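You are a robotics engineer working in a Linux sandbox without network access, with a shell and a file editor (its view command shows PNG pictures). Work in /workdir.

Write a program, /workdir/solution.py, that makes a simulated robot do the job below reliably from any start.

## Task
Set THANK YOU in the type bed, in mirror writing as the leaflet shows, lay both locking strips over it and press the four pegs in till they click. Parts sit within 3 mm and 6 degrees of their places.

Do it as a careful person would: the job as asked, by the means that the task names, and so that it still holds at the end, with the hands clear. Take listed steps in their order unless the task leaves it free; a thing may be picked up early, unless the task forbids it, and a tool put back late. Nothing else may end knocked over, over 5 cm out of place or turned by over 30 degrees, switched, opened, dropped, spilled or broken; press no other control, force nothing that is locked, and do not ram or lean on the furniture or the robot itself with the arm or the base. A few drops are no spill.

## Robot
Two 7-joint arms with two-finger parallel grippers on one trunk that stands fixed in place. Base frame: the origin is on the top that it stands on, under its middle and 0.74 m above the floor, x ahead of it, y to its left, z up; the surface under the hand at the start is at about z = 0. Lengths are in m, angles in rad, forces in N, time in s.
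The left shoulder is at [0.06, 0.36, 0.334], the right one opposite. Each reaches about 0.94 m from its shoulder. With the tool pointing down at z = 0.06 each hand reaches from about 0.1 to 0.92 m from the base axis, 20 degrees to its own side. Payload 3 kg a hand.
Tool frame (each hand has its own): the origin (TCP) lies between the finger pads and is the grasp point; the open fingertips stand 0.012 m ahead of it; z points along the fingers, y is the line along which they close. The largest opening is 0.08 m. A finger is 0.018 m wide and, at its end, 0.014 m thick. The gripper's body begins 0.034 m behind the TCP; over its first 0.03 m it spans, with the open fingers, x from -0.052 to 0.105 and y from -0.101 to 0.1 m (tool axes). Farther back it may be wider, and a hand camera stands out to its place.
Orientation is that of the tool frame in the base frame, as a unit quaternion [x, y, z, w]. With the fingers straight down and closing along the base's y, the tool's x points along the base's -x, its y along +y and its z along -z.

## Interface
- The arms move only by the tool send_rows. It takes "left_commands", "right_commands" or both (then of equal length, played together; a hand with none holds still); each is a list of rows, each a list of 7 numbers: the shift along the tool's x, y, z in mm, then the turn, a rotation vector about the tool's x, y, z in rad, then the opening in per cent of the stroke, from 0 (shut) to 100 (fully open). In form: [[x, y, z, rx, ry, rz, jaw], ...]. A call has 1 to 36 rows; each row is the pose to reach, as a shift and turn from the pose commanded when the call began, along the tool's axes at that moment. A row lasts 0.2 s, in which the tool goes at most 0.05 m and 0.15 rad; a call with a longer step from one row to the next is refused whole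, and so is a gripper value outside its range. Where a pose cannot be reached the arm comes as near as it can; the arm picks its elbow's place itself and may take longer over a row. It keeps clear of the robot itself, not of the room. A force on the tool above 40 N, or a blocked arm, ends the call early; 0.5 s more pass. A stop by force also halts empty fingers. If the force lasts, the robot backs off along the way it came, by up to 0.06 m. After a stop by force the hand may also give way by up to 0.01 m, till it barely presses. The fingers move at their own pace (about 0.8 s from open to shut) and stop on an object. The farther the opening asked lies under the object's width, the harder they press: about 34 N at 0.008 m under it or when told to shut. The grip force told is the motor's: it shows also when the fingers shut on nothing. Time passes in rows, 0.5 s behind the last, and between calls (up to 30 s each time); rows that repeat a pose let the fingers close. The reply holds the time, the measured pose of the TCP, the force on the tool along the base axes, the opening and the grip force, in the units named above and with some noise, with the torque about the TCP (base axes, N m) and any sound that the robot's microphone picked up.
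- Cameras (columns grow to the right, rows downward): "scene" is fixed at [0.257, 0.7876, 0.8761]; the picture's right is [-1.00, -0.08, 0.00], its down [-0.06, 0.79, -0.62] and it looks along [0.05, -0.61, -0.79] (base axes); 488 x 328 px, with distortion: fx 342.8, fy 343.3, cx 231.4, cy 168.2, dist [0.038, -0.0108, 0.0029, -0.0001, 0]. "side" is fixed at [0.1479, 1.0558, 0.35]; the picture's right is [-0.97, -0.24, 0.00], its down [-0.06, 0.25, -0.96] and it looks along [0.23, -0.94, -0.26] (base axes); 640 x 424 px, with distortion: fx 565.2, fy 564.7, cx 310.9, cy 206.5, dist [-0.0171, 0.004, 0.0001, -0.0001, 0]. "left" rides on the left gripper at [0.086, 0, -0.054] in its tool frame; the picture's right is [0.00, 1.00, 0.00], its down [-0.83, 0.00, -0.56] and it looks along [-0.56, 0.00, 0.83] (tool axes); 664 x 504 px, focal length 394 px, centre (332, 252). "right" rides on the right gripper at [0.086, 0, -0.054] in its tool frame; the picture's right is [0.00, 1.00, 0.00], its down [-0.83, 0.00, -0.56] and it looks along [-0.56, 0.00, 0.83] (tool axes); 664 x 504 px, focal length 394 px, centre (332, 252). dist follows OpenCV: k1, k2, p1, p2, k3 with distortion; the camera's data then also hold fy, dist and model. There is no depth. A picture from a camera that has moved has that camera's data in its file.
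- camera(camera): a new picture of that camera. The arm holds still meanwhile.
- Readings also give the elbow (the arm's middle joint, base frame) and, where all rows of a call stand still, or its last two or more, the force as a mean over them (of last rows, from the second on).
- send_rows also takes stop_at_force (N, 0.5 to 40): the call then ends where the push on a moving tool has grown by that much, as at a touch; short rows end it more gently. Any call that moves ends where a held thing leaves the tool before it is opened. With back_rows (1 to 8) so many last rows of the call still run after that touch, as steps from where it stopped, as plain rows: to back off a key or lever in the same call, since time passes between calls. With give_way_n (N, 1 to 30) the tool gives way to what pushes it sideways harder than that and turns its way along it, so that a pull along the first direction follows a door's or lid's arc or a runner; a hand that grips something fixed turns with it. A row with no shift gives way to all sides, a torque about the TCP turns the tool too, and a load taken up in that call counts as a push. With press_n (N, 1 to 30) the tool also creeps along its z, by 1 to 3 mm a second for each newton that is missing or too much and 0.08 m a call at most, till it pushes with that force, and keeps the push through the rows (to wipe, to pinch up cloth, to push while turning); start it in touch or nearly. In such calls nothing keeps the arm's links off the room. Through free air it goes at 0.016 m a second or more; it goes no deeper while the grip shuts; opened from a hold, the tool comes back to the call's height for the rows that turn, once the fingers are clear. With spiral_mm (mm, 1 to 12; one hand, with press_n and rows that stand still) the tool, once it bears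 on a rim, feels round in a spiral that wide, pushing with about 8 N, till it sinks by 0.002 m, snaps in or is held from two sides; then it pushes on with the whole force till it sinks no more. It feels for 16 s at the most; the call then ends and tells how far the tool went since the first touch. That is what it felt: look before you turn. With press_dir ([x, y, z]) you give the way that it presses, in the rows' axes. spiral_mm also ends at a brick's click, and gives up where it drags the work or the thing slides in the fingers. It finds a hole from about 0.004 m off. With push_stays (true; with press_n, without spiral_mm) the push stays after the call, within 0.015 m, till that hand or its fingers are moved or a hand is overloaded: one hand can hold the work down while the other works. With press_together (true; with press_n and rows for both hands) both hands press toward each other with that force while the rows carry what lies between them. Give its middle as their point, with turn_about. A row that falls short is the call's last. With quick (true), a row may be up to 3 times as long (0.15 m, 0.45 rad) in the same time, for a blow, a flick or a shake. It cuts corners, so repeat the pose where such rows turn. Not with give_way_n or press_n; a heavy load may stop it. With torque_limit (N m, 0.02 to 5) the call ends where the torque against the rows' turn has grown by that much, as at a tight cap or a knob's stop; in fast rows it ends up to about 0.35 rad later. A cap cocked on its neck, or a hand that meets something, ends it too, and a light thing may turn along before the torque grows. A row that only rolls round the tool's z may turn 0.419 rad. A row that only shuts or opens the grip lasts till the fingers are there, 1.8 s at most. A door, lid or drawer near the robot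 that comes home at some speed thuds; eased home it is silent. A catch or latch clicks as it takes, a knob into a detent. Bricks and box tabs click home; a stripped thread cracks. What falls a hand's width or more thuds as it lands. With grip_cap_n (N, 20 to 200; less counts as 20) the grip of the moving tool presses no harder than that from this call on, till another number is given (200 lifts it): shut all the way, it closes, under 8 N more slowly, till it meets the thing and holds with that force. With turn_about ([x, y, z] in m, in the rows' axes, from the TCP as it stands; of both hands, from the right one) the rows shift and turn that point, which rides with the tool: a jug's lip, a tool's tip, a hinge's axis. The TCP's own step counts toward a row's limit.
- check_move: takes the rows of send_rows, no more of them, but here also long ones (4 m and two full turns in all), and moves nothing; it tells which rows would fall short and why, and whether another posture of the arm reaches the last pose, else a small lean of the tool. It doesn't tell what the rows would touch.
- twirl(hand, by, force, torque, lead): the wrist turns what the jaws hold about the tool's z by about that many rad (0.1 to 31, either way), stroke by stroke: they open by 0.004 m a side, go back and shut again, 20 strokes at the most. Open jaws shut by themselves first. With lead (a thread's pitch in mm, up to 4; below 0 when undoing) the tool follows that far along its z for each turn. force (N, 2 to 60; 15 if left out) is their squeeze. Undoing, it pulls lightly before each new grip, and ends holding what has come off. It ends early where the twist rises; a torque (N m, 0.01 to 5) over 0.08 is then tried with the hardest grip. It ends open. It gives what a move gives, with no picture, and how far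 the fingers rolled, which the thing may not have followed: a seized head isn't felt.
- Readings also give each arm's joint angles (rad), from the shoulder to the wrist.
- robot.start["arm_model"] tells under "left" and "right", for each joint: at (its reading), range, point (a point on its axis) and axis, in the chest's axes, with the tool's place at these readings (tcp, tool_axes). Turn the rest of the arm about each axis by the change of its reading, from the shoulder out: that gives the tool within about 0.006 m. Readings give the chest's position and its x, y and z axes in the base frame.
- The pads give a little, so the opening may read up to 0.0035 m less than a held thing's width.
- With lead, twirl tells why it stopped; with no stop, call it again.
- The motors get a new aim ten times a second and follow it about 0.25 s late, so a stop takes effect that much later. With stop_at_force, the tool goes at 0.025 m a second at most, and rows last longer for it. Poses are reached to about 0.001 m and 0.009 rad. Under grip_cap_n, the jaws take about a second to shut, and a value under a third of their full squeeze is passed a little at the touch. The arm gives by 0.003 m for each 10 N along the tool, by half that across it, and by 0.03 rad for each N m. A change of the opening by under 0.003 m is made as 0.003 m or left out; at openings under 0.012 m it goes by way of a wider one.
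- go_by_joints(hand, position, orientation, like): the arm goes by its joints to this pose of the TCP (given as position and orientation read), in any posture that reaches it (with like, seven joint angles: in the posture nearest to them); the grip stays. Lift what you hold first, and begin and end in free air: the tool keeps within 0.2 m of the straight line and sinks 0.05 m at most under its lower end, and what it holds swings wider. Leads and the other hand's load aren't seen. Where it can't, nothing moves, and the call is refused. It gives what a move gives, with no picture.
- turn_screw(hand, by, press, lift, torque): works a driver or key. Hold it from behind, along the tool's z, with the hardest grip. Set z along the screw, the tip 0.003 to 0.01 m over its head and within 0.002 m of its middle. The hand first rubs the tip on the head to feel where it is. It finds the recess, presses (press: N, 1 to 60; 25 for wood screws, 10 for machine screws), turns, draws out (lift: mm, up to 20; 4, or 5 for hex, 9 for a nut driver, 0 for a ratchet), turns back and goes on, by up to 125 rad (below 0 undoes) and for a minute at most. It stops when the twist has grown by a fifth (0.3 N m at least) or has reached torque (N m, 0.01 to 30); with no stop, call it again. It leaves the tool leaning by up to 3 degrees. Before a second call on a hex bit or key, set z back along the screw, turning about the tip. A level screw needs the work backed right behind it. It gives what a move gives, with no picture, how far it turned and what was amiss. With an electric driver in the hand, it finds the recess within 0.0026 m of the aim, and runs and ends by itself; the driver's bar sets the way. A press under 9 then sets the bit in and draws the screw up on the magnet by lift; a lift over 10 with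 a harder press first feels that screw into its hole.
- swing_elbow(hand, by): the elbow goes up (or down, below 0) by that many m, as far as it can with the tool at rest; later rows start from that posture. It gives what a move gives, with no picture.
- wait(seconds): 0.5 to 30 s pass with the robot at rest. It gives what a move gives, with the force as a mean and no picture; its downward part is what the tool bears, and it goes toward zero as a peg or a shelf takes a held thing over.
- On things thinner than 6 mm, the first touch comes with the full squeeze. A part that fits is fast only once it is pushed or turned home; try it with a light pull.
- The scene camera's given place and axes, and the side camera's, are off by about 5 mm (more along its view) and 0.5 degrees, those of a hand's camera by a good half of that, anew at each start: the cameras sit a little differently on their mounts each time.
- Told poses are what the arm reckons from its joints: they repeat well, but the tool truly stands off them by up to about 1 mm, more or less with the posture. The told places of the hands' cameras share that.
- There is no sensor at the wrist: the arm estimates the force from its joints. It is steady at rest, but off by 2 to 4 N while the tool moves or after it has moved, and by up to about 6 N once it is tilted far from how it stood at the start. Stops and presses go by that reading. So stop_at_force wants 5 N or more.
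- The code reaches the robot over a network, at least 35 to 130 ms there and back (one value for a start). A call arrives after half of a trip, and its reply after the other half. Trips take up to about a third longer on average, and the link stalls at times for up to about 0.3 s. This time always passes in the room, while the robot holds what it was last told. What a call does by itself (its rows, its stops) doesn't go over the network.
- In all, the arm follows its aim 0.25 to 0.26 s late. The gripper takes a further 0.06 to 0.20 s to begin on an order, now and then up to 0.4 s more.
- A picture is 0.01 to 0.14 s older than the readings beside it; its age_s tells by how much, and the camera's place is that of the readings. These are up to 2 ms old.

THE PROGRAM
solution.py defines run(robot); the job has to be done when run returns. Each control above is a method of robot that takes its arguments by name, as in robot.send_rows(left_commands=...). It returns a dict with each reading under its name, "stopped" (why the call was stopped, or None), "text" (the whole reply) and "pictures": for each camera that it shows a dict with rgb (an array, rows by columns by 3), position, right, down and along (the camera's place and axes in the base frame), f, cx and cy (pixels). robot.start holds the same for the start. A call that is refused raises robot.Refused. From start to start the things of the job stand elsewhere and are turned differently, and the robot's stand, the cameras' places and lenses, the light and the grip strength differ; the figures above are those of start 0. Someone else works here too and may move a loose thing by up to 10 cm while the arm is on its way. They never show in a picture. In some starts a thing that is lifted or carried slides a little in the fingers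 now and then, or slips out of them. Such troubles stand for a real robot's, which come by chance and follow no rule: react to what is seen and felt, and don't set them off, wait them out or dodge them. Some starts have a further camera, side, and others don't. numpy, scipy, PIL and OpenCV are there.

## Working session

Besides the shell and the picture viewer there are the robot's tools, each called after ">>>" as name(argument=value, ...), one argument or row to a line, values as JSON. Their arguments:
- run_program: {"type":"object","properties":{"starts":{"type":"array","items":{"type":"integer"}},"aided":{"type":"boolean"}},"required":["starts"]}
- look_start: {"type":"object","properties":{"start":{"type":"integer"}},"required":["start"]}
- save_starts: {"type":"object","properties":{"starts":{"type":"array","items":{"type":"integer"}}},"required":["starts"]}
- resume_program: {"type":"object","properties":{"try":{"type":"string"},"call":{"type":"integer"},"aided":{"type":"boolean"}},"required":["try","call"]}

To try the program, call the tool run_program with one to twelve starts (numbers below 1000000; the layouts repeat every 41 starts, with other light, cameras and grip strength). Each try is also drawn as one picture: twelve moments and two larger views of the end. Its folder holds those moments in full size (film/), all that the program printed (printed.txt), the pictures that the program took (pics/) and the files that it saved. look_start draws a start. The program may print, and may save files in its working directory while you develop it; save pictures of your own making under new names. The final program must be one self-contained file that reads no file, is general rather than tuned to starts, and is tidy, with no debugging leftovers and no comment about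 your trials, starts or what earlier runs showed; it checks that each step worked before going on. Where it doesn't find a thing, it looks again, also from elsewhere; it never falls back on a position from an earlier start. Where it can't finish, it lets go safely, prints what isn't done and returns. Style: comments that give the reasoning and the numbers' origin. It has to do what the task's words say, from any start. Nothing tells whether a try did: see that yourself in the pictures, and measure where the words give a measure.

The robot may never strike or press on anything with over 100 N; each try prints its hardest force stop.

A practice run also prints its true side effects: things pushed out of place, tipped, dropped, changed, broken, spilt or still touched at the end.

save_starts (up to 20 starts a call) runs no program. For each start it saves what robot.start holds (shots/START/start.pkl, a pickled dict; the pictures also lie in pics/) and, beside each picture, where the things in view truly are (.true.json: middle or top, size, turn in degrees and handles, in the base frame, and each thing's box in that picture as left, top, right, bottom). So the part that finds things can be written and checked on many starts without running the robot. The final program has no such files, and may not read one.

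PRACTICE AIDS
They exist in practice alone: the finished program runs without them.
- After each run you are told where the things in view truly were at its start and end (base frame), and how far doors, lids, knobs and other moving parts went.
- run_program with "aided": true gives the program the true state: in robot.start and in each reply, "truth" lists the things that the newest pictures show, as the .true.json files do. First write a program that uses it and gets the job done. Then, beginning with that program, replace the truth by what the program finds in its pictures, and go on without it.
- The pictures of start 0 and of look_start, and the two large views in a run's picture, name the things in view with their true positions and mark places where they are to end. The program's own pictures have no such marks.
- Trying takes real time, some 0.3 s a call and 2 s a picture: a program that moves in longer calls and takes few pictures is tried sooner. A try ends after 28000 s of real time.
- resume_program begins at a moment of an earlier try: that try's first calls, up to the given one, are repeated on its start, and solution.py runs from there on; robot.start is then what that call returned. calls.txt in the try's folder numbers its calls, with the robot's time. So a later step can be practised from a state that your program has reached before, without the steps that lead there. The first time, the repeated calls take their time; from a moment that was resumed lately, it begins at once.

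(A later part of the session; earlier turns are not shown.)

```bash
cd /workdir; python dev/sum.py 030; cat > dev/pegs.sh <<'E'
for d in runs/$1*; do echo "== $d"; grep -E "best press|stop_at_force': (22|30|35)" $d/log.txt | sed -E "s/send_rows //; s/the force on.*/STOP/; s/^ *//; s/#[0-9]+ t[0-9.]+ //; s/'stop_at_force': //; s/w0.0//" | cut -c1-150 | awk '/^best/{printf "\n"}{printf "%s | ",$0}'; echo; done
E
sh dev/pegs.sh 030
```

```text
== 030_start10 ['673', '1007.1'] Done: THANK YOU is set, both strips lie over it and all four pegs clicked.
 SURVEY#21oo |T#64 r~
   {ODD joints 0.57 stopped (right hand): the held thing left the tool;  measured one}
   [Lost block T slipped out of the right hand] SEARCH#78 EXAMINE#84 r |H#114o l |A#143 l |N#168 l~ r@ |K#218 r@ |Y#246 r |O#270 r@ |U#297 r INSPECT#323 |long#329 l |short#354 r INSPECT#383 |peg#388 llo
   {#398 t575.5 send_rows left {} [326.9 -87.9  66.2] F [ 0.6  0.1 -0.4] w0.0  the held thing left the tool; }
   [Lost a peg slipped out of the left hand] SEARCH#399 EXAMINE#404 lup~ lloo r@ PRESS#469 'snap' |peg#476 rup~ rloo l@ PRESS#539 'snap' |peg#544 lup~ lloo r@ PRESS#610 'snap' |peg#617 lloo r PRESS#661 'snap' INSPECT#666
== 030_start5 ['679', '1001.5'] Done: THANK YOU is set, both strips lie over it and all four pegs clicked.
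 SURVEY#20o |T#51 l |H#76o l@ |A#102 r~RRRRRR r@ |N#182 l |K#212 r |Y#241 r~ r |O#286 l~ l@ |U#336 l~ r INSPECT#385 |long#390 l |short#413 l INSPECT#439 |peg#441 lloo r@ PRESS#481 'snap' |peg#486 rloo lo@ PRESS#528 'snap' |peg#533 rsk~ rup~ lloo r PRESS#627 'snap' |peg#632 rloo l@ PRESS#674 'snap' INSPECT#681
== 030_start7 ['596', '882.7'] Done: THANK YOU is set, both strips lie over it and all four pegs clicked.
 SURVEY#20 |T#52 l~ r@ |H#99 r |A#125 l |N#153 r@ |K#182 r |Y#207 r |O#233 r@ |U#258 l~ l@ INSPECT#307 |long#309 rsk~ r |short#360 lsk~ lo INSPECT#406o |peg#408 lloo r@ PRESS#445 'snap' |peg#452 lloRo r@ PRESS#500 'snap' |peg#505 lloo r PRESS#547 'snap' |peg#552 rloo l PRESS#588 'snap' INSPECT#593
== runs/030_start10

best press Fit(<[288.  240.3  39. ] [-90.1   1.5   1.7]> 0.93 120) | right {22} [289.2 240.3  62.6] F [-2.1  1.   0.9]   STOP | right {30} [288.1 239.6  58.2] F [-1.2  1.  24.2]  {'heard': 'snap'}  | 
best press Fit(<[290.   61.1  39.4] [89.9  1.6  3. ]> 0.91 120) | left {22} [289.   60.1  58.3] F [-0.2  1.4  1.1]  {'heard': 'snap'} STOP | 
best press Fit(<[230.9 211.4  39.1] [-80.2  -2.5  -7.1]> 0.95 120) | right {22} [231.1 209.3  62.6] F [-1.6 -0.8  0.5]   STOP | right {30} [229.6 208.4  58.3] F [-1.5 -0.3 -0.7]  {'heard': 'snap'} STOP | 
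best press Fit(<[230.5  90.4  39.6] [-90.    0.2   0.4]> 0.93 120) | right {22} [230.4  89.5  58.3] F [ 0.  -1.8  1.2]  {'heard': 'snap'} STOP | 
== runs/030_start5

best press Fit(<[338.6 189.9  39. ] [-100.    -0.     5.1]> 0.88 120) | right {22} [338.9 192.2  58.5] F [ 0.   9.9 18.5]  {'heard': 'snap'}  | 
best press Fit(<[338.7   9.3  39.7] [89.8 -1.9  1.2]> 0.93 120) | left {22} [339.3   9.4  58.4] F [-0.4 -0.1  3.4]  {'heard': 'snap'} STOP | 
best press Fit(<[280.8 161.3  40.2] [-130.    1.   -1.]> 0.96 120) | right {22} [280.8 159.8  58.2] F [-1.1  0.4  1.6]  {'heard': 'snap'} STOP | 
best press Fit(<[281.4  39.3  38.8] [89.8  1.9  2.6]> 0.88 120) | left {22} [279.7  38.7  62.4] F [-1.1  0.4  2.3]   STOP | left {30} [280.8  40.5  58.1] F [0.9 0.9 2.5]  {'heard': 'snap'} STOP | 
== runs/030_start7

best press Fit(<[338.8 191.6  39.4] [-90.1  -0.5  -0.9]> 0.67 120) | right {22} [338.8 189.5  63.2] F [0.3 0.3 0.3]   STOP | right {30} [338.3 186.9  58.5] F [-0.3 -1.1  1.1]  {'heard': 'snap'} STOP | 
best press Fit(<[337.9   8.8  39.7] [-90.1   2.1   2.9]> 0.88 120) | right {22} [338.5  10.   61.7] F [ 1.1  0.  -0.4]  {'heard': 'snap'} STOP | 
best press Fit(<[280.6 159.6  40.2] [-80.1  -0.   -1.5]> 0.95 120) | right {22} [280.  158.6  58.3] F [ 2.9  0.5 19.9]  {'heard': 'snap'}  | 
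best press Fit(<[280.4  39.3  39.8] [90.  -0.1 -2.3]> 0.90 120) | left {22} [279.9  40.6  58.5] F [-0.4  0.2 -0.7]  {'heard': 'snap'} STOP | 
```

```bash
cd /workdir && ls && wc -l src/* solution.py && ls runs 2>/dev/null | tail -5
```

```text
dev
joints.txt
log.txt
pics
runs
shots
solution.py
src
start0
summ.py
   384 src/p1_geometry.py
   415 src/p2_arm.py
   694 src/p3_vision.py
   234 src/p4_plan.py
   506 src/p5_job.py
  2353 solution.py
  4586 total
028_start7
029_start10
030_start10
030_start5
030_start7
```

```bash
cd /workdir && cat src/p1_geometry* src/p2_arm*
```

```text
"""Set THANK YOU in the type bed, lay both locking strips over it and peg them down.

Outline:
  1. The hand cameras look over the table and find the bed, the leaflet and the parts.
     Each camera's mount is then calibrated on the bed's pockets.
  2. The blocks, the strips and the pegs go in, in the leaflet's order. Every part is
     measured just before it is gripped, again in the fingers together with its place, and
     once more after it is let go.
  3. A part that no arm can take straight to its place is first put down in a free spot.
  4. The pegs lie on their sides: one hand holds the shank and the other takes the head.

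Lengths are in m unless multiplied by MM. Sizes of the parts, the hand and the stand were
measured in calibrated hand-camera pictures, to about 0.2 mm for the parts and 3 mm for the rest.
"""
import itertools
from collections import namedtuple
from contextlib import suppress
from functools import cache, cached_property

import cv2
import numpy as np
from scipy.ndimage import gaussian_filter1d
from scipy.optimize import least_squares
from scipy.sparse.csgraph import dijkstra
from scipy.spatial.distance import cdist
from scipy.spatial.transform import Rotation

MM = 1e-3
DEG = np.pi / 180
SIDES = ("left", "right")


class Setback(Exception):
    """A step did not work out. The job looks at the table again and tries anew."""


class Refusal(Setback):
    """The robot did not take a command."""


class Unreachable(Setback):
    """No hand can take a part where it lies."""


class Lost(Setback):
    """A part is not where it should be; it was last known to be at `place`."""

    def __init__(self, part, place, reason):
        super().__init__(f"{part} {reason}")
        self.part, self.place = part, place


# ---------------------------------------------------------------- poses (4 x 4 matrices)

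def shift(x=0.0, y=0.0, z=0.0):
    pose = np.eye(4)
    pose[:3, 3] = x, y, z
    return pose


def turn(axis, angle):
    i, j = {"x": (1, 2), "y": (2, 0), "z": (0, 1)}[axis]
    pose = np.eye(4)
    pose[i, i] = pose[j, j] = np.cos(angle)
    pose[j, i], pose[i, j] = np.sin(angle), -np.sin(angle)
    return pose


def from_twist(twist):
    """Pose from a shift and a rotation vector."""
    pose = shift(*twist[:3])
    pose[:3, :3] = cv2.Rodrigues(np.array(twist[3:6], float))[0]
    return pose


def to_twist(pose):
    return np.r_[pose[:3, 3], Rotation.from_matrix(pose[:3, :3]).as_rotvec()]


def inverse(pose):
    result = np.eye(4)
    result[:3, :3] = pose[:3, :3].T
    result[:3, 3] = -pose[:3, :3].T @ pose[:3, 3]
    return result


def apply(pose, points):
    return np.asarray(points, float) @ pose[:3, :3].T + pose[:3, 3]


def apart(a, b):
    """Distance and angle between two poses."""
    twist = to_twist(inverse(a) @ b)
    return np.linalg.norm(twist[:3]), np.linalg.norm(twist[3:])


def wrap(angle):
    return (angle + np.pi) % (2 * np.pi) - np.pi


def flat(x, y, yaw=0.0, z=0.0):
    return shift(x, y, z) @ turn("z", yaw)


def heading(pose):
    return np.arctan2(pose[1, 0], pose[0, 0])


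def tool_pose(position, yaw=0.0, pitch=0.0):
    """Fingers down. At yaw 0 the camera is on the robot's side; a positive pitch raises it."""
    return shift(*position) @ turn("z", yaw) @ turn("y", pitch) @ np.diag([-1.0, 1.0, -1.0, 1.0])


def lean(tool):
    """The angle by which the fingers are off straight down."""
    return np.arccos(np.clip(-tool[2, 2], -1, 1))


def between(a, b, step=0.03, turn_step=0.12):
    """Poses along the straight way from a (left out) to b."""
    twist = to_twist(inverse(a) @ b)
    count = max(np.linalg.norm(twist[:3]) / step, np.linalg.norm(twist[3:]) / turn_step, 1)
    count = int(np.ceil(count))
    return [a @ from_twist(twist * k / count) for k in range(1, count + 1)]


# ---------------------------------------------------------------- the things of the job
# Bed frame: origin on the table under its middle, x along the rows to the reader's right,
# y toward the long row. Blocks and strips: origin in the middle of the underside, a block's
# y is its letter's "up". Pegs: origin under the head, z toward the head's top.

BED_SIZE = (220 * MM, 124 * MM)
BED_TOP = 22 * MM
POCKET_SIZE = (25 * MM, 29 * MM)
POCKET_DEPTH = 10 * MM
PITCH = 30 * MM
ROW_Y = {"long": 29 * MM, "short": -29 * MM}
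SOCKET_TOP = BED_TOP + 4 * MM
SOCKET_RADII = (4.6 * MM, 9.85 * MM)
# The leaflet's view from above, left to right: both words run backwards.
ROW_TEXT = {"long": "KNAHT", "short": "UOY"}
HOLE_X = {"long": 90 * MM, "short": 60 * MM}

FOOT = (24 * MM, 28 * MM, 14 * MM)
BODY = (20 * MM, 24 * MM, 35 * MM)
BLOCK_TOP = 38 * MM
LETTER_TOP = BED_TOP - POCKET_DEPTH + BLOCK_TOP
STRIP_LENGTH = {"long": 204 * MM, "short": 144 * MM}
STRIP_WIDTH, STRIP_THICK = 38 * MM, 8 * MM
WINDOW = (21.5 * MM, 25.5 * MM)
HEAD_RADIUS, SHANK_RADIUS, PEG_HALF = 9 * MM, 4 * MM, 12 * MM
PEG_SNAP = 4.5 * MM    # how far above its place a peg first bears on its socket
PEG_SLOPE = 25 * DEG   # of a peg that rests on its head's rim and its shank's tip
RACK_SIZE = (170 * MM, 30 * MM, 20 * MM)
LEAFLET_WIDTH, LEAFLET_HEIGHT, LEAFLET_LEAN = 0.42, 0.265, 28 * DEG


def pocket_places(row):
    count = len(ROW_TEXT[row])
    return [((k - (count - 1) / 2) * PITCH, ROW_Y[row]) for k in range(count)]


LETTER_PLACE = {letter: shift(x, y, BED_TOP - POCKET_DEPTH) for row in ROW_TEXT
                for letter, (x, y) in zip(ROW_TEXT[row], pocket_places(row))}
STRIP_PLACE = {row: shift(0, y, SOCKET_TOP) for row, y in ROW_Y.items()}
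PEG_PLACES = [STRIP_PLACE[row] @ shift(end * HOLE_X[row], 0, STRIP_THICK)
              for row in ROW_Y for end in (-1, 1)]

# A solid is a box with the given half sizes, grown all round by `pad`.
Solid = namedtuple("Solid", "pose half pad")


def solid(pose, size, low=0.0, pad=0.0):
    """A box that stands on the frame's plane z = low and ends at z = size[2]."""
    half = np.array([size[0], size[1], size[2] - low]) / 2
    return Solid(pose @ shift(z=low + half[2]), half, pad)


TABLE_TOP = solid(np.eye(4), (4.0, 4.0, 0.0), -1.0)


def slab(size, heights, x=0.0, y=0.0):
    """The corners of a box."""
    return np.array([(x + i * size[0] / 2, y + j * size[1] / 2, z)
                     for i in (-1, 1) for j in (-1, 1) for z in heights])


def disc(radius, heights, x=0.0, y=0.0, corners=32):
    """Points on the rims of a cylinder."""
    return np.array([(x + radius * np.cos(a), y + radius * np.sin(a), z)
                     for a in np.arange(corners) * 2 * np.pi / corners for z in heights])


class Part:
    """A loose thing: a letter block (named by its letter), a strip ("long", "short") or a peg."""

    def __init__(self, name, pose, seen_from=np.inf):
        self.name = name
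        self.kind = "peg" if name == "peg" else "strip" if name in ROW_Y else "block"
        self.pose = pose
        self.seen_from = seen_from   # the camera's distance when the pose was taken
        self.placed = False
        self.troubles = 0            # how often it could not be taken or set

    def __str__(self):
        return {"peg": "a peg", "strip": f"the {self.name} strip"}.get(self.kind, f"block {self.name}")

    def off(self, pose):
        """How far it is from this pose, seen from above."""
        return np.linalg.norm(self.pose[:2, 3] - pose[:2, 3])

    def on_table(self):
        """Whether it rests on the table in one of the ways that a single picture can tell."""
        upright, height = self.pose[2, 2:]
        if self.kind != "peg":
            return upright > 0.997 and abs(height) < 3 * MM
        if abs(upright) > 0.997:
            return abs(height - PEG_HALF) < 3 * MM
        return -0.08 < upright < np.sin(PEG_SLOPE) + 0.08 and abs(height - HEAD_RADIUS) < 3 * MM

    def solids(self, pose=None, pad=0.0):
        pose = self.pose if pose is None else pose
        if self.kind == "block":
            return [solid(pose, FOOT, pad=pad), solid(pose, (*BODY[:2], BLOCK_TOP), pad=pad)]
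        if self.kind == "strip":
            return [solid(pose, (STRIP_LENGTH[self.name], STRIP_WIDTH, STRIP_THICK), pad=pad)]
        return [solid(pose, (2 * HEAD_RADIUS, 2 * HEAD_RADIUS, PEG_HALF), pad=pad),
                solid(pose, (2 * SHANK_RADIUS, 2 * SHANK_RADIUS, 0), -PEG_HALF, pad)]

    def points(self, step=0.024):
        """Points of the part in its own frame, at most a step apart, to test it against others."""
        if self.kind == "peg":
            corners = max(8, int(2 * np.pi * HEAD_RADIUS / step))
            return np.vstack([disc(HEAD_RADIUS, (0, PEG_HALF), corners=corners),
                              disc(SHANK_RADIUS, (0, -PEG_HALF), corners=corners)])
        points = []
        for box in self.solids(np.eye(4)):
            steps = [np.linspace(-h, h, int(2 * h / step) + 2) for h in box.half]
            points += list(apply(box.pose, list(itertools.product(*steps))))
        return np.array(points)


# ---------------------------------------------------------------- the hand and the stand

FINGER_TIP = 12 * MM
CAMERA_IN_TOOL = np.array([[0, -0.8263, -0.5633, 0.086], [1, 0, 0, 0],
                           [0, -0.5633, 0.8263, -0.054], [0, 0, 0, 1]])
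LOOK_DOWN = np.arctan2(0.5633, 0.8263)  # the pitch at which the camera looks straight down


def grid_spheres(xs, ys, zs, radius):
    return [(x, y, z, radius) for x in xs for y in ys for z in zs]


# Spheres (x, y, z, radius; mm, tool axes) that fill the hand. A finger's y counts from its pad.
FINGER_SPHERES = MM * np.array(
    grid_spheres((-6, 0, 6), (3, 11.5), (9, -2), 3) + grid_spheres((-4, 4), (13,), (-11,), 6)
    + grid_spheres((-4, 4), (19,), (-22,), 8))
HAND_SPHERES = MM * np.array(
    grid_spheres((-11, 11), range(-92, 93, 23), (-44,), 10)          # underside of the body
    + grid_spheres((0,), range(-80, 81, 32), (-66, -100), 23)        # body
    + grid_spheres((-47,), (-14, 0, 14), (-50, -78), 6)              # box on the back
    + [(93, 0, -66, 20), (68, 0, -76, 9), (46, 0, -85, 9)]           # camera and its stalk
    + grid_spheres((0,), (0,), (-135, -175, -215, -255), 48)         # wrist
    + [(45, -45, -135, 28)])                                         # handle on the wrist


def hand_spheres(opening):
    finger = FINGER_SPHERES + [0, opening / 2, 0, 0]
    return np.vstack([finger, finger * [1, -1, 1, 1], HAND_SPHERES])


def stand_solids(shoulders):
    """The mast at the origin (foot, bracket, slanting pole) and the two arms' pedestals.
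    The robot will not let a hand within 0.1 m of a pedestal's axis."""
    pad = 5 * MM
    solids = [Solid(shift(z=0.01), np.array([0.01, 0.01, 0.035]), 0.04 + pad),
              solid(shift(-0.015), (0.17, 0.054, 0.109), 0.087, 2 * MM),
              Solid(shift(z=0.1) @ turn("y", -0.23) @ shift(z=0.4), np.array([0, 0, 0.4]), 0.025)]
    for x, y, z in shoulders:
        solids += [Solid(shift(x, y, z / 2), np.array([0, 0, z / 2]), 0.097 + pad),
                   Solid(shift(x, y, z), np.zeros(3), 0.105 + pad),
                   solid(shift(x - 0.07, y), (0.17, 0.19, 0.02), pad=pad),
                   solid(shift(x - 0.07, y), (0.15, 0.14, 0.09), pad=pad)]
    return solids


def leaflet_solids(leaflet):
    """The leaning board and the wall. The frame lies under the middle of the board's front
    edge, with y toward the wall, which is 0.21 m behind that edge and bears a pin board
    and, from 0.85 m up, a shelf."""
    length = LEAFLET_HEIGHT / np.cos(LEAFLET_LEAN)
    board = leaflet @ turn("x", -LEAFLET_LEAN) @ shift(y=0.005)
    return [solid(board, (LEAFLET_WIDTH, 0.01, length), pad=7 * MM),
            solid(leaflet @ shift(y=0.13), (LEAFLET_WIDTH, 0.1, 0.14), pad=7 * MM),
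            solid(leaflet @ shift(y=0.1), (LEAFLET_WIDTH, 0.2, 0.004), pad=3 * MM),
            solid(leaflet @ shift(y=0.68), (4.0, 1.0, 2.0), -1.0),
            solid(leaflet @ shift(y=0.45), (4.0, 1.0, 2.0), 0.84)]


class Obstacles:
    """Solids and spheres, stacked for quick distance tests."""

    def __init__(self, solids, spheres=None):
        frames = np.array([inverse(s.pose) for s in solids])
        self.axes = frames[:, :3, :3].transpose(0, 2, 1)
        self.offsets = frames[:, None, :3, 3]
        self.halves = np.array([s.half for s in solids])[:, None]
        self.pads = np.array([s.pad for s in solids])[:, None]
        self.spheres = spheres

    def distances(self, points):
        """From each point to the nearest obstacle; negative inside one."""
        beyond = np.abs(points @ self.axes + self.offsets) - self.halves
        outside = np.sqrt((np.maximum(beyond, 0) ** 2).sum(2)) + np.minimum(beyond.max(2), 0)
        nearest = (outside - self.pads).min(0)
        if self.spheres is None:
            return nearest
        return np.minimum(nearest, (cdist(points, self.spheres[:, :3]) - self.spheres[:, 3]).min(1))

    def gap(self, spheres):
        return (self.distances(spheres[:, :3]) - spheres[:, 3]).min()

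    def let_see(self, eye, points):
        """Which of the points have a free line of sight. The obstacles are drawn 7 mm too large."""
        lines = np.linspace(np.atleast_2d(points), eye, 60)[2:]
        return (self.distances(lines.reshape(-1, 3)).reshape(len(lines), -1) > -7 * MM).all(0)


def sphere_gap(a, b):
    return (cdist(a[:, :3], b[:, :3]) - a[:, 3:] - b[:, 3]).min()


def moved_spheres(pose, spheres):
    return np.c_[apply(pose, spheres[:, :3]), spheres[:, 3]]


def as_spheres(points, radius=0.0):
    return np.c_[points, np.full(len(points), radius)]


class Table:
    """What is known of the work place."""

    def __init__(self, stand):
        self.stand = stand
        self.bed = self.leaflet = self.rack = None
        self.parts = []

    def part_at(self, name, place):
        """The part that has been set at this place of the bed, if any."""
        return next((part for part in self.parts if part.placed and part.name == name
                     and apart(part.pose, self.bed @ place)[0] < 0.01), None)

    def known(self, name, pose):
        """The listed part that a sighting is of, if any. Pegs differ by their places alone."""
        return next((part for part in self.parts
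                     if part.name == name and (name != "peg" or part.off(pose) < 0.017)), None)

    def tall_solids(self):
        return self.stand + ([] if self.leaflet is None else leaflet_solids(self.leaflet))

    def spots(self, middle, half_size):
        """Points of the open table top before the robot, 4 cm apart, in a box with the bed's axes."""
        xs, ys = (np.linspace(-half, half, round(half / 0.02) + 1) for half in half_size)
        frame = flat(*middle[:2], heading(self.bed))
        spots = apply(frame, list(itertools.product(xs, ys, [0])))
        free = Obstacles(self.tall_solids()).distances(spots + [0, 0, 0.01]) > 0
        return spots[free & (spots[:, 0] > -0.02)]

    def solids(self, without=()):
        solids = self.tall_solids()
        if self.bed is not None:
            solids.append(solid(self.bed, (*BED_SIZE, BED_TOP)))
< truncated lines 375-495 >
...) + scatter).clip(self.low, self.high))

    def spheres(self, joints, hand):
        """Spheres round the shoulder and upper arm (5), the elbow and forearm (8), and the hand."""
        pose, points, axes = self.forward(joints)
        shoulder, upper, elbow, wrist = points[1], points[2], points[3], points[5]
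        centres = [shoulder + s * axes[1] for s in (-0.07, 0.07)]
        centres += [shoulder + s * (upper - shoulder) for s in (0.25, 0.5, 0.75)]
        centres += [elbow + s * axes[3] for s in (-0.06, 0.06)]
        centres += [wrist - s * self.sense * axes[4] for s in (0.1, 0.2, 0.3)]
        centres += [wrist + s * axes[5] for s in (-0.03, 0.03, 0.075)]
        return np.vstack([as_spheres(centres, 0.06), moved_spheres(pose, hand)])

    def gap(self, obstacles, joints, hand=None):
        """Clearance of the arm, and the hand if one is given, from the obstacles, and of the hand
        from its own upper arm."""
        spheres = self.spheres(joints, HAND_SPHERES if hand is None else hand)
        return min(obstacles.gap(spheres[4:13] if hand is None else spheres[4:]),
                   sphere_gap(spheres[13:], spheres[:5]))


ARM_GAP = 0.04       # kept between the two arms; the robot itself stops them at about 0.02 m


class Arm:
    """Plans and commands the moves of one arm, and keeps track of what it holds.

    Rows swing the elbow sideways bit by bit, and the robot does not keep it off the room. So rows
    are used only for short straight moves, and all longer ways go by joints.
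    """

    def __init__(self, job, side):
        self.job, self.side = job, side
        start = job.robot.start
        chest = shift(*start["chest position"])
        chest[:3, :3] = np.array(start["chest axes"]).T
        self.model = Kinematics(start["arm_model"][side], chest)
        self.outward = 1 if side == "left" else -1   # the sign of y on its own side
        self.opening = self.width                    # as last asked for
        self.mount = np.eye(4)   # the camera's true place, seen from its told place
        self.bed = None          # the bed's pose as this arm reckons it
        self.held = None         # the part in the fingers
        self.grasp = None        # how it was taken
        self.in_hand = None      # and its pose in the tool frame
        self.failed = []         # tool poses that did not work in the present step
        self.trail = []          # the postures that it has come by

    def read(self, name):
        return np.array(self.job.reply[f"{self.side}_{name}"], float)

    @property
    def other(self):
        return next(arm for arm in self.job.arms if arm is not self)

    @property
    def pose(self):
        pose = shift(*self.read("position"))
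        pose[:3, :3] = Rotation.from_quat(self.read("orientation")).as_matrix()
        return pose

    @property
    def joints(self):
        return self.read("joint angles")

    @property
    def width(self):
        return float(self.read("grip_width"))

    def has_failed(self, tool):
        return any(np.linalg.norm(tool[:3, 3] - pose[:3, 3]) < 0.01 and apart(tool, pose)[1] < 0.1
                   for pose in self.failed)

    def strain(self, tool):
        """Lower for the poses that the arm takes with ease."""
        bearing, radius, twist = self.model.polar(tool)
        return 3 * lean(tool) + 0.1 * abs(twist) + 0.1 * abs(bearing) + abs(radius - 0.45)

    # -- commands

    def rows(self, poses):
        """Rows count from the measured pose, so each call makes up for the lag of the last."""
        origin, jaw = inverse(self.pose), float(np.clip(self.opening / 0.08 * 100, 0, 100))
        twists = [to_twist(origin @ pose) for pose in poses]
        return {f"{self.side}_commands": [[*(twist[:3] / MM).tolist(), *twist[3:].tolist(), jaw]
                                          for twist in twists]}

    def allows(self, poses):
        """Ask the robot whether it would get through these poses."""
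        try:
            answer = self.job.robot.check_move(**self.rows(poses))
        except self.job.robot.Refused:
            return False
        return f"{self.side} hand would fall short" not in answer

    def command(self, control, **arguments):
        """Make a move and see that the load is still there. Returns why it stopped early, or None."""
        stopped = self.job.call(control, **arguments)["stopped"]
        if self.held and not self.holds(self.grasp):
            part, self.held, place = self.held, None, self.pose[:3, 3]
            if place[2] < 0.09:   # it may have come to rest close by
                self.move(shift(z=0.04) @ self.pose)
            raise Lost(part, place, f"slipped out of the {self.side} hand")
        return stopped

    def send(self, poses, **options):
        """Run through these poses, one a row. Returns why the arm stopped early, or None."""
        # 20 rows turn less than half a turn, so their rotation vectors do not flip.
        for first in range(0, len(poses), 20):
            batch = poses[first:first + 20]
            lead_in = between(self.pose, batch[0], 0.045, 0.145)[:-1]
            if len(lead_in) > 1:
                return "it fell short"
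            if stopped := self.command("send_rows", **self.rows(lead_in + batch), **options):
                return stopped
        return None

    def move(self, goal, step=0.03, **options):
        """Straight to the goal, and one row more to settle."""
        return self.send(between(self.pose, goal, step) + [goal], **options)

    def settle(self, goal):
        """Friction in the joints leaves up to 1 mm; nudging halves that."""
        for _ in range(3):
            distance, angle = apart(self.pose, goal)
            if distance < 0.35 * MM and angle < 0.006:
                break
            self.move(goal)

    def swing(self, joints):
        """Move all joints evenly to this posture."""
        # The robot wants the tool within 0.2 m of a straight line; legs of 1.2 rad keep it so.
        legs = int(abs(joints - self.joints)[:6].max() / 1.2) + 1
        self.trail.append(self.joints)
        for end in np.linspace(self.joints, joints, legs + 1)[1:]:
            poses = [self.model.forward(each)[0] for each in self.model.line(self.joints, end)[1:]]
            goal = poses[-1]
            try:
                stopped = self.command(
                    "go_by_joints", hand=self.side, position=goal[:3, 3].tolist(), like=end.tolist(),
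                    orientation=Rotation.from_matrix(goal[:3, :3]).as_quat().tolist())
            except Refusal:   # in tight places only rows will do
                stopped = self.send(poses) if self.allows(poses[:20]) else "the robot refused"
            distance, angle = apart(self.pose, goal)
            if stopped or distance > 0.01 or angle > 0.05:
                raise Setback(f"the {self.side} hand did not get there: {stopped or 'it fell short'}")

    def set_jaw(self, opening):
        self.opening = opening
        self.send([self.pose] * 2)

    def holds(self, grasp):
        """The pads give, so the opening reads up to 3.5 mm under the part's width.
        In a skew grasp the part may turn to a narrower side."""
        least = 3 * MM if grasp.hold == "skew" else grasp.width - 4 * MM
        return least < self.width < grasp.width + 3 * MM

    def grip(self, part, grasp, in_hand):
        """Shut the jaws; returns whether they stopped at the part's width."""
        opening = self.opening
        self.set_jaw(0.0)
        if not self.holds(grasp):
            self.set_jaw(opening)
            return False
        # The pads have turned the part square to them and pushed it to the middle.
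        x, _, z, _, swivel, _ = to_twist(in_hand @ grasp.tool)
        self.in_hand = shift(x, 0, z) @ turn("y", swivel) @ inverse(grasp.tool)
        self.held, self.grasp = part, grasp
        return True

    def release(self, opening=None):
        """Open the jaws. A force on the tool halts them; then the hand eases off and tries again."""
        self.held, opening = None, opening or self.grasp.opening
        for _ in range(3):
            self.set_jaw(opening)
            if self.width > opening - 3.5 * MM:
                break
            self.move(shift(z=MM) @ self.pose)

    def look(self):
        picture = self.job.robot.camera(camera=self.side)["pictures"][self.side]
        return View(picture, self)

    # -- clearance

    def fingers(self):
        """The fingers as convex pieces in the base frame."""
        pad = slab((18 * MM, 15 * MM), (-5 * MM, FINGER_TIP), 0, 7 * MM)
        stem = np.vstack([slab((19 * MM, 13 * MM), [-3 * MM], 0, 9 * MM),
                          slab((24 * MM, 20 * MM), [-36 * MM], 0, 19 * MM)])
        return [apply(self.pose, (piece + [0, self.width / 2, 0]) * [1, sign, 1])
                for piece in (pad, stem) for sign in (-1, 1)]

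    def hand(self):
        """Spheres of the hand and its load, in the tool frame."""
        spheres = hand_spheres(self.width)
        if self.held is None:
            return spheres
        return np.vstack([spheres, as_spheres(apply(self.in_hand, self.held.points()))])

    def spheres(self):
        """The whole arm as it stands."""
        return self.model.spheres(self.joints, self.hand())

    def travel_obstacles(self, spheres=None):
        # Unseen or moved parts are allowed for by a slab over the whole table, a block high.
        slab = TABLE_TOP._replace(pad=BLOCK_TOP)
        return Obstacles(self.job.table.solids(without=[self.held, self.other.held]) + [slab],
                         spheres)

    def posture(self, obstacles, goal, then=None, swung=False):
        """Joints for the goal, from which rows can go on to `then`, with the arm 3 mm clear at
        both; None if there are none. The hand itself is the caller's concern."""
        for joints in self.model.postures(goal, swung):
            ends = [joints] if then is None else [joints, self.model.trace(joints, then)]
            if all(end is not None and self.model.gap(obstacles, end) > 3 * MM for end in ends):
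                return joints
        return None

    # -- routes

    def route(self, final, obstacles):
        """The postures to pass on a free way to the final one, or None."""
        model, hand = self.model, self.hand()
        plain, scattered = model.waypoints(self.joints, final)
        # Out of a tight corner, the way in may be the only one.
        stops = np.array([self.joints, final, *plain, *self.trail[-10:], *scattered])
        tight = [(model.forward(end)[0][:3, 3], model.gap(obstacles, end, hand)) for end in stops[:2]]

        def surcharge(a, b):
            """A leg needs 12 mm of room and is better with 30 mm. Ends that are tighter than
            that are left and reached at a widening gap."""
            line, extra = model.line(a, b), 0
            for joints in np.roll(line, len(line) // 2, axis=0):
                place, gap = model.forward(joints)[0][:3, 3], model.gap(obstacles, joints, hand)
                widening = min(room - 1.5 * MM + (0.08 if room > 0 else 0.5) * np.linalg.norm(place - end)
                               for end, room in tight)
                if gap < min(12 * MM, widening):
                    return np.inf
                if gap < min(30 * MM, widening):
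                    extra = 2
            return extra

        # A leg costs its time, counted in rad, with 0.6 for starting and stopping. Only the legs
        # of the shortest way are tested, until one way has passed whole; 250 tests take seconds.
        costs, tested = cdist(stops, stops, "chebyshev") + 0.6, set()
        costs[-len(scattered):] += 1
        while len(tested) < 250:
            lengths, onward = dijkstra(costs.T, indices=1, return_predecessors=True)
            if np.isinf(lengths[0]):
                break
            way = [0]
            while way[-1] != 1:
                way.append(onward[way[-1]])
            leg = next((leg for leg in zip(way, way[1:]) if leg not in tested), None)
            if leg is None:
                return stops[way[1:]]
            tested.add(leg)
            costs[leg] += surcharge(*stops[list(leg)])
        return None

    def travel(self, goal, then=None, keep_free=None, make_room=True):
        """Go to a pose in free air, from which rows are to go on to the pose `then`. The other
        arm first makes room, also round the spheres of keep_free."""
        model, obstacles, hand = self.model, self.travel_obstacles(), self.hand()
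        try:
            final = self.posture(obstacles, goal, then, swung=True)
            way = None if final is None else self.route(final, obstacles)
            if way is not None and make_room:
                corners = [self.joints, *way] + ([] if then is None else [model.trace(final, then)])
                swept = np.vstack([model.spheres(joints, hand) for a, b in zip(corners, corners[1:])
                                   for joints in model.line(a, b, 0.08)[1:]]
                                  + ([] if keep_free is None else [keep_free]))
                if sphere_gap(swept, self.other.spheres()) < ARM_GAP:
                    self.other.park(swept)
            if way is None or not self.pass_other(final):
                raise Setback(f"the {self.side} hand has no free way to {goal[:3, 3].round(2)}")
            if then is not None and not self.allows([goal, then]):
                raise Setback(f"the {self.side} hand may not go to {then[:3, 3].round(2)}")
        except Lost:
            raise
        except Setback:
            self.failed += [goal] if then is None else [goal, then]
            raise

    def pass_other(self, final):
        """Take a way that leads past the other arm; returns whether there was one."""
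        way = self.route(final, self.travel_obstacles(self.other.spheres() + [0, 0, 0, 0.01]))
        for joints in [] if way is None else way:
            self.swing(joints)
        return way is not None

    def park(self, keep_free=None):
        """Fold the arm up near its own shoulder, as clear of the given spheres as it can be."""
        present = self.other.spheres()
        keep_free = present if keep_free is None else np.vstack([keep_free, present])
        obstacles, hand, choices = self.travel_obstacles(), self.hand(), []
        for height, bearing in itertools.product((0.42, 0.25), (35, 0, 70, -30, 100, -55, 125)):
            goal = self.model.from_polar(self.outward * bearing * DEG, 0.33, height)
            for joints in self.model.postures(goal):
                if self.model.gap(obstacles, joints, hand) > 0.025:
                    room = sphere_gap(self.model.spheres(joints, hand), keep_free)
                    choices.append((min(round(room, 2), 2 * ARM_GAP), joints))
        for _, joints in sorted(choices, key=lambda choice: -choice[0])[:4]:
            if abs(joints - self.joints).max() < 0.15 or self.pass_other(joints):
                return
```

```bash
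cd /workdir && sed -n 370,390p src/p1_geometry.py; sed -n 1,115p src/p2_arm.py
```

```text
    def solids(self, without=()):
        solids = self.tall_solids()
        if self.bed is not None:
            solids.append(solid(self.bed, (*BED_SIZE, BED_TOP)))
            solids += [solid(self.bed @ shift(*place[:2, 3]), (0.02, 0.02, SOCKET_TOP))
                       for place in PEG_PLACES]
            # Ink tins and a carton are kept along the wall, on both sides of the leaflet.
            solids += [solid(self.bed @ shift(x, 0.45), (0.6, 0.3, 0.08)) for x in (-0.75, 0.75)]
        if self.rack is not None:
            solids.append(solid(self.rack, RACK_SIZE, pad=MM))
        for part in self.parts:
            if part not in without:
                solids += part.solids()
        return solids


# ---------------------------------------------------------------- one arm

class Kinematics:
    """An arm's joints, from the robot's own arm model."""

    # Kept from the joints' ends, in rad; the elbow is close to its end in all near work.
    MARGIN = np.array([0.1, 0.1, 0.1, 0.03, 0.1, 0.1, 0.08])
    # How far each joint moves the hand or its load at most, in m for each rad.
    LEVERS = np.array([0.7, 0.7, 0.6, 0.55, 0.25, 0.25, 0.25])

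    def __init__(self, model, chest):
        self.zero = np.array(model["at"])
        self.low, self.high = np.array(model["range"]).T + [self.MARGIN, -self.MARGIN]
        self.low[3] = 0.75   # with less bend at the elbow the arm is stretched and not exact
        self.points = apply(chest, model["point"])
        self.axes = np.array(model["axis"]) @ chest[:3, :3].T
        self.axes /= np.linalg.norm(self.axes, axis=1, keepdims=True)
        self.cross = np.array([np.cross(np.eye(3), axis) for axis in self.axes])
        self.tool = shift(*model["tcp"])
        self.tool[:3, :3] = Rotation.from_matrix(np.array(model["tool_axes"]).T).as_matrix()
        self.tool = chest @ self.tool
        self.shoulder = self.points[0]
        # The left arm's readings count the other way round the upright axes.
        self.sense = np.sign(self.axes[0, 2])

    def forward(self, joints):
        """The tool's pose, and a point and the direction of each joint's axis."""
        change = (joints - self.zero)[:, None, None]
        links = np.tile(np.eye(4), (8, 1, 1))
        links[1:, :3, :3] += (np.sin(change) * self.cross
                              + (1 - np.cos(change)) * (self.cross @ self.cross))
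        links[1:, :3, 3] = self.points - (links[1:, :3, :3] @ self.points[..., None])[..., 0]
        for k in range(2, 8):
            links[k] = links[k - 1] @ links[k]
        points = (links[:7, :3, :3] @ self.points[..., None])[..., 0] + links[:7, :3, 3]
        axes = (links[:7, :3, :3] @ self.axes[..., None])[..., 0]
        return links[7] @ self.tool, points, axes

    def solve(self, joints, goal, moving=1):
        """Joints for this pose, found from the given ones by least joint motion, or None."""
        last = np.inf
        for _ in range(25):
            pose, points, axes = self.forward(joints)
            error = np.concatenate([goal[:3, 3] - pose[:3, 3],
                                    cv2.Rodrigues(goal[:3, :3] @ pose[:3, :3].T)[0][:, 0]])
            size = np.linalg.norm(error)
            if size < 5e-4:
                return joints
            if abs(size - last) < 0.01 * size:
                break
            jacobian = np.vstack([np.cross(axes, pose[:3, 3] - points).T, axes.T]) * moving
            step = jacobian.T @ np.linalg.solve(jacobian @ jacobian.T + 1e-4 * np.eye(6), error)
            joints = (joints + step / max(1.0, np.abs(step).max() / 0.5)).clip(self.low, self.high)
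            last = size
        return None

    def trace(self, joints, goal):
        """The joints after rows along the straight way to the goal, or None. The robot follows
        rows with the least joint motion too."""
        for pose in between(self.forward(joints)[0], goal, 0.06, 0.3):
            joints = self.solve(joints, pose)
            if joints is None:
                break
        return joints

    def polar(self, pose):
        """Bearing and radius from the shoulder, and the tool's twist against that bearing,
        counted as the last joint has it."""
        x, y = pose[:2, 3] - self.shoulder[:2]
        bearing, middle = np.arctan2(y, x), self.sense * (self.low[6] + self.high[6]) / 2
        yaw = np.arctan2(-pose[1, 0] - pose[0, 1], pose[1, 1] - pose[0, 0])
        return bearing, np.hypot(x, y), wrap(yaw - bearing + middle) - middle

    def from_polar(self, bearing, radius, height, twist=0.0):
        x, y = self.shoulder[:2] + radius * np.array([np.cos(bearing), np.sin(bearing)])
        return tool_pose((x, y, height), bearing + twist)

    def postures(self, goal, swung=False):
        """Joints for this pose: with the elbow upright, and if asked also swung to the sides."""
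        bearing, _, twist = self.polar(goal)
        # A half-bent arm at the goal's bearing and twist is near every working posture.
        bent = np.array([self.sense * bearing, 0, 0, 2.3, 0, 0.84, -self.sense * twist])
        tries = [(bent, (1, 1, 0, 1, 1, 1, 1))]
        if swung:
            tries += [(bent + [elbow, 0.6, -elbow, 0, wrist, 0, -wrist], 1)
                      for elbow in (0.6, -0.6, 1.3, -1.3) for wrist in (0, 1.6, -1.6)]
        solutions = (self.solve(start.clip(self.low, self.high), goal, moving)
                     for start, moving in tries)
        return (joints for joints in solutions if joints is not None)

    def line(self, a, b, step=0.03):
        """Postures from a to b, all joints moving evenly, with the hand at most a step apart."""
        return np.linspace(a, b, int(abs(b - a) @ self.LEVERS / step) + 2)

    def waypoints(self, a, b):
        """Postures that may lead round something between two postures: above and behind each,
        folded up at its bearing, and random ones. The seed only makes a plan repeatable."""
        found = []
        for joints in (a, b):
            pose = self.forward(joints)[0]
            bearing, _, twist = self.polar(pose)
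            found += [self.trace(joints, shift(z=up) @ pose) for up in (0.04, 0.1, 0.2, 0.32)]
            found.append(self.trace(joints, pose @ shift(z=-0.07)))
            for radius, height in ((0.4, 0.18), (0.35, 0.34), (0.5, 0.2), (0.32, 0.55)):
                found += self.postures(self.from_polar(bearing, radius, height, twist))
        random = np.random.default_rng(0)
        scatter = random.normal((0, -0.25, 0, 0, 0, 0.25, 0), (0.4, 0.3, 0.2, 0.3, 0.3, 0.3, 0.5), (30, 7))
        return ([joints for joints in found if joints is not None],
                (np.linspace(a, b, 30) + scatter).clip(self.low, self.high))

    def spheres(self, joints, hand):
        """Spheres round the shoulder and upper arm (5), the elbow and forearm (8), and the hand."""
        pose, points, axes = self.forward(joints)
```

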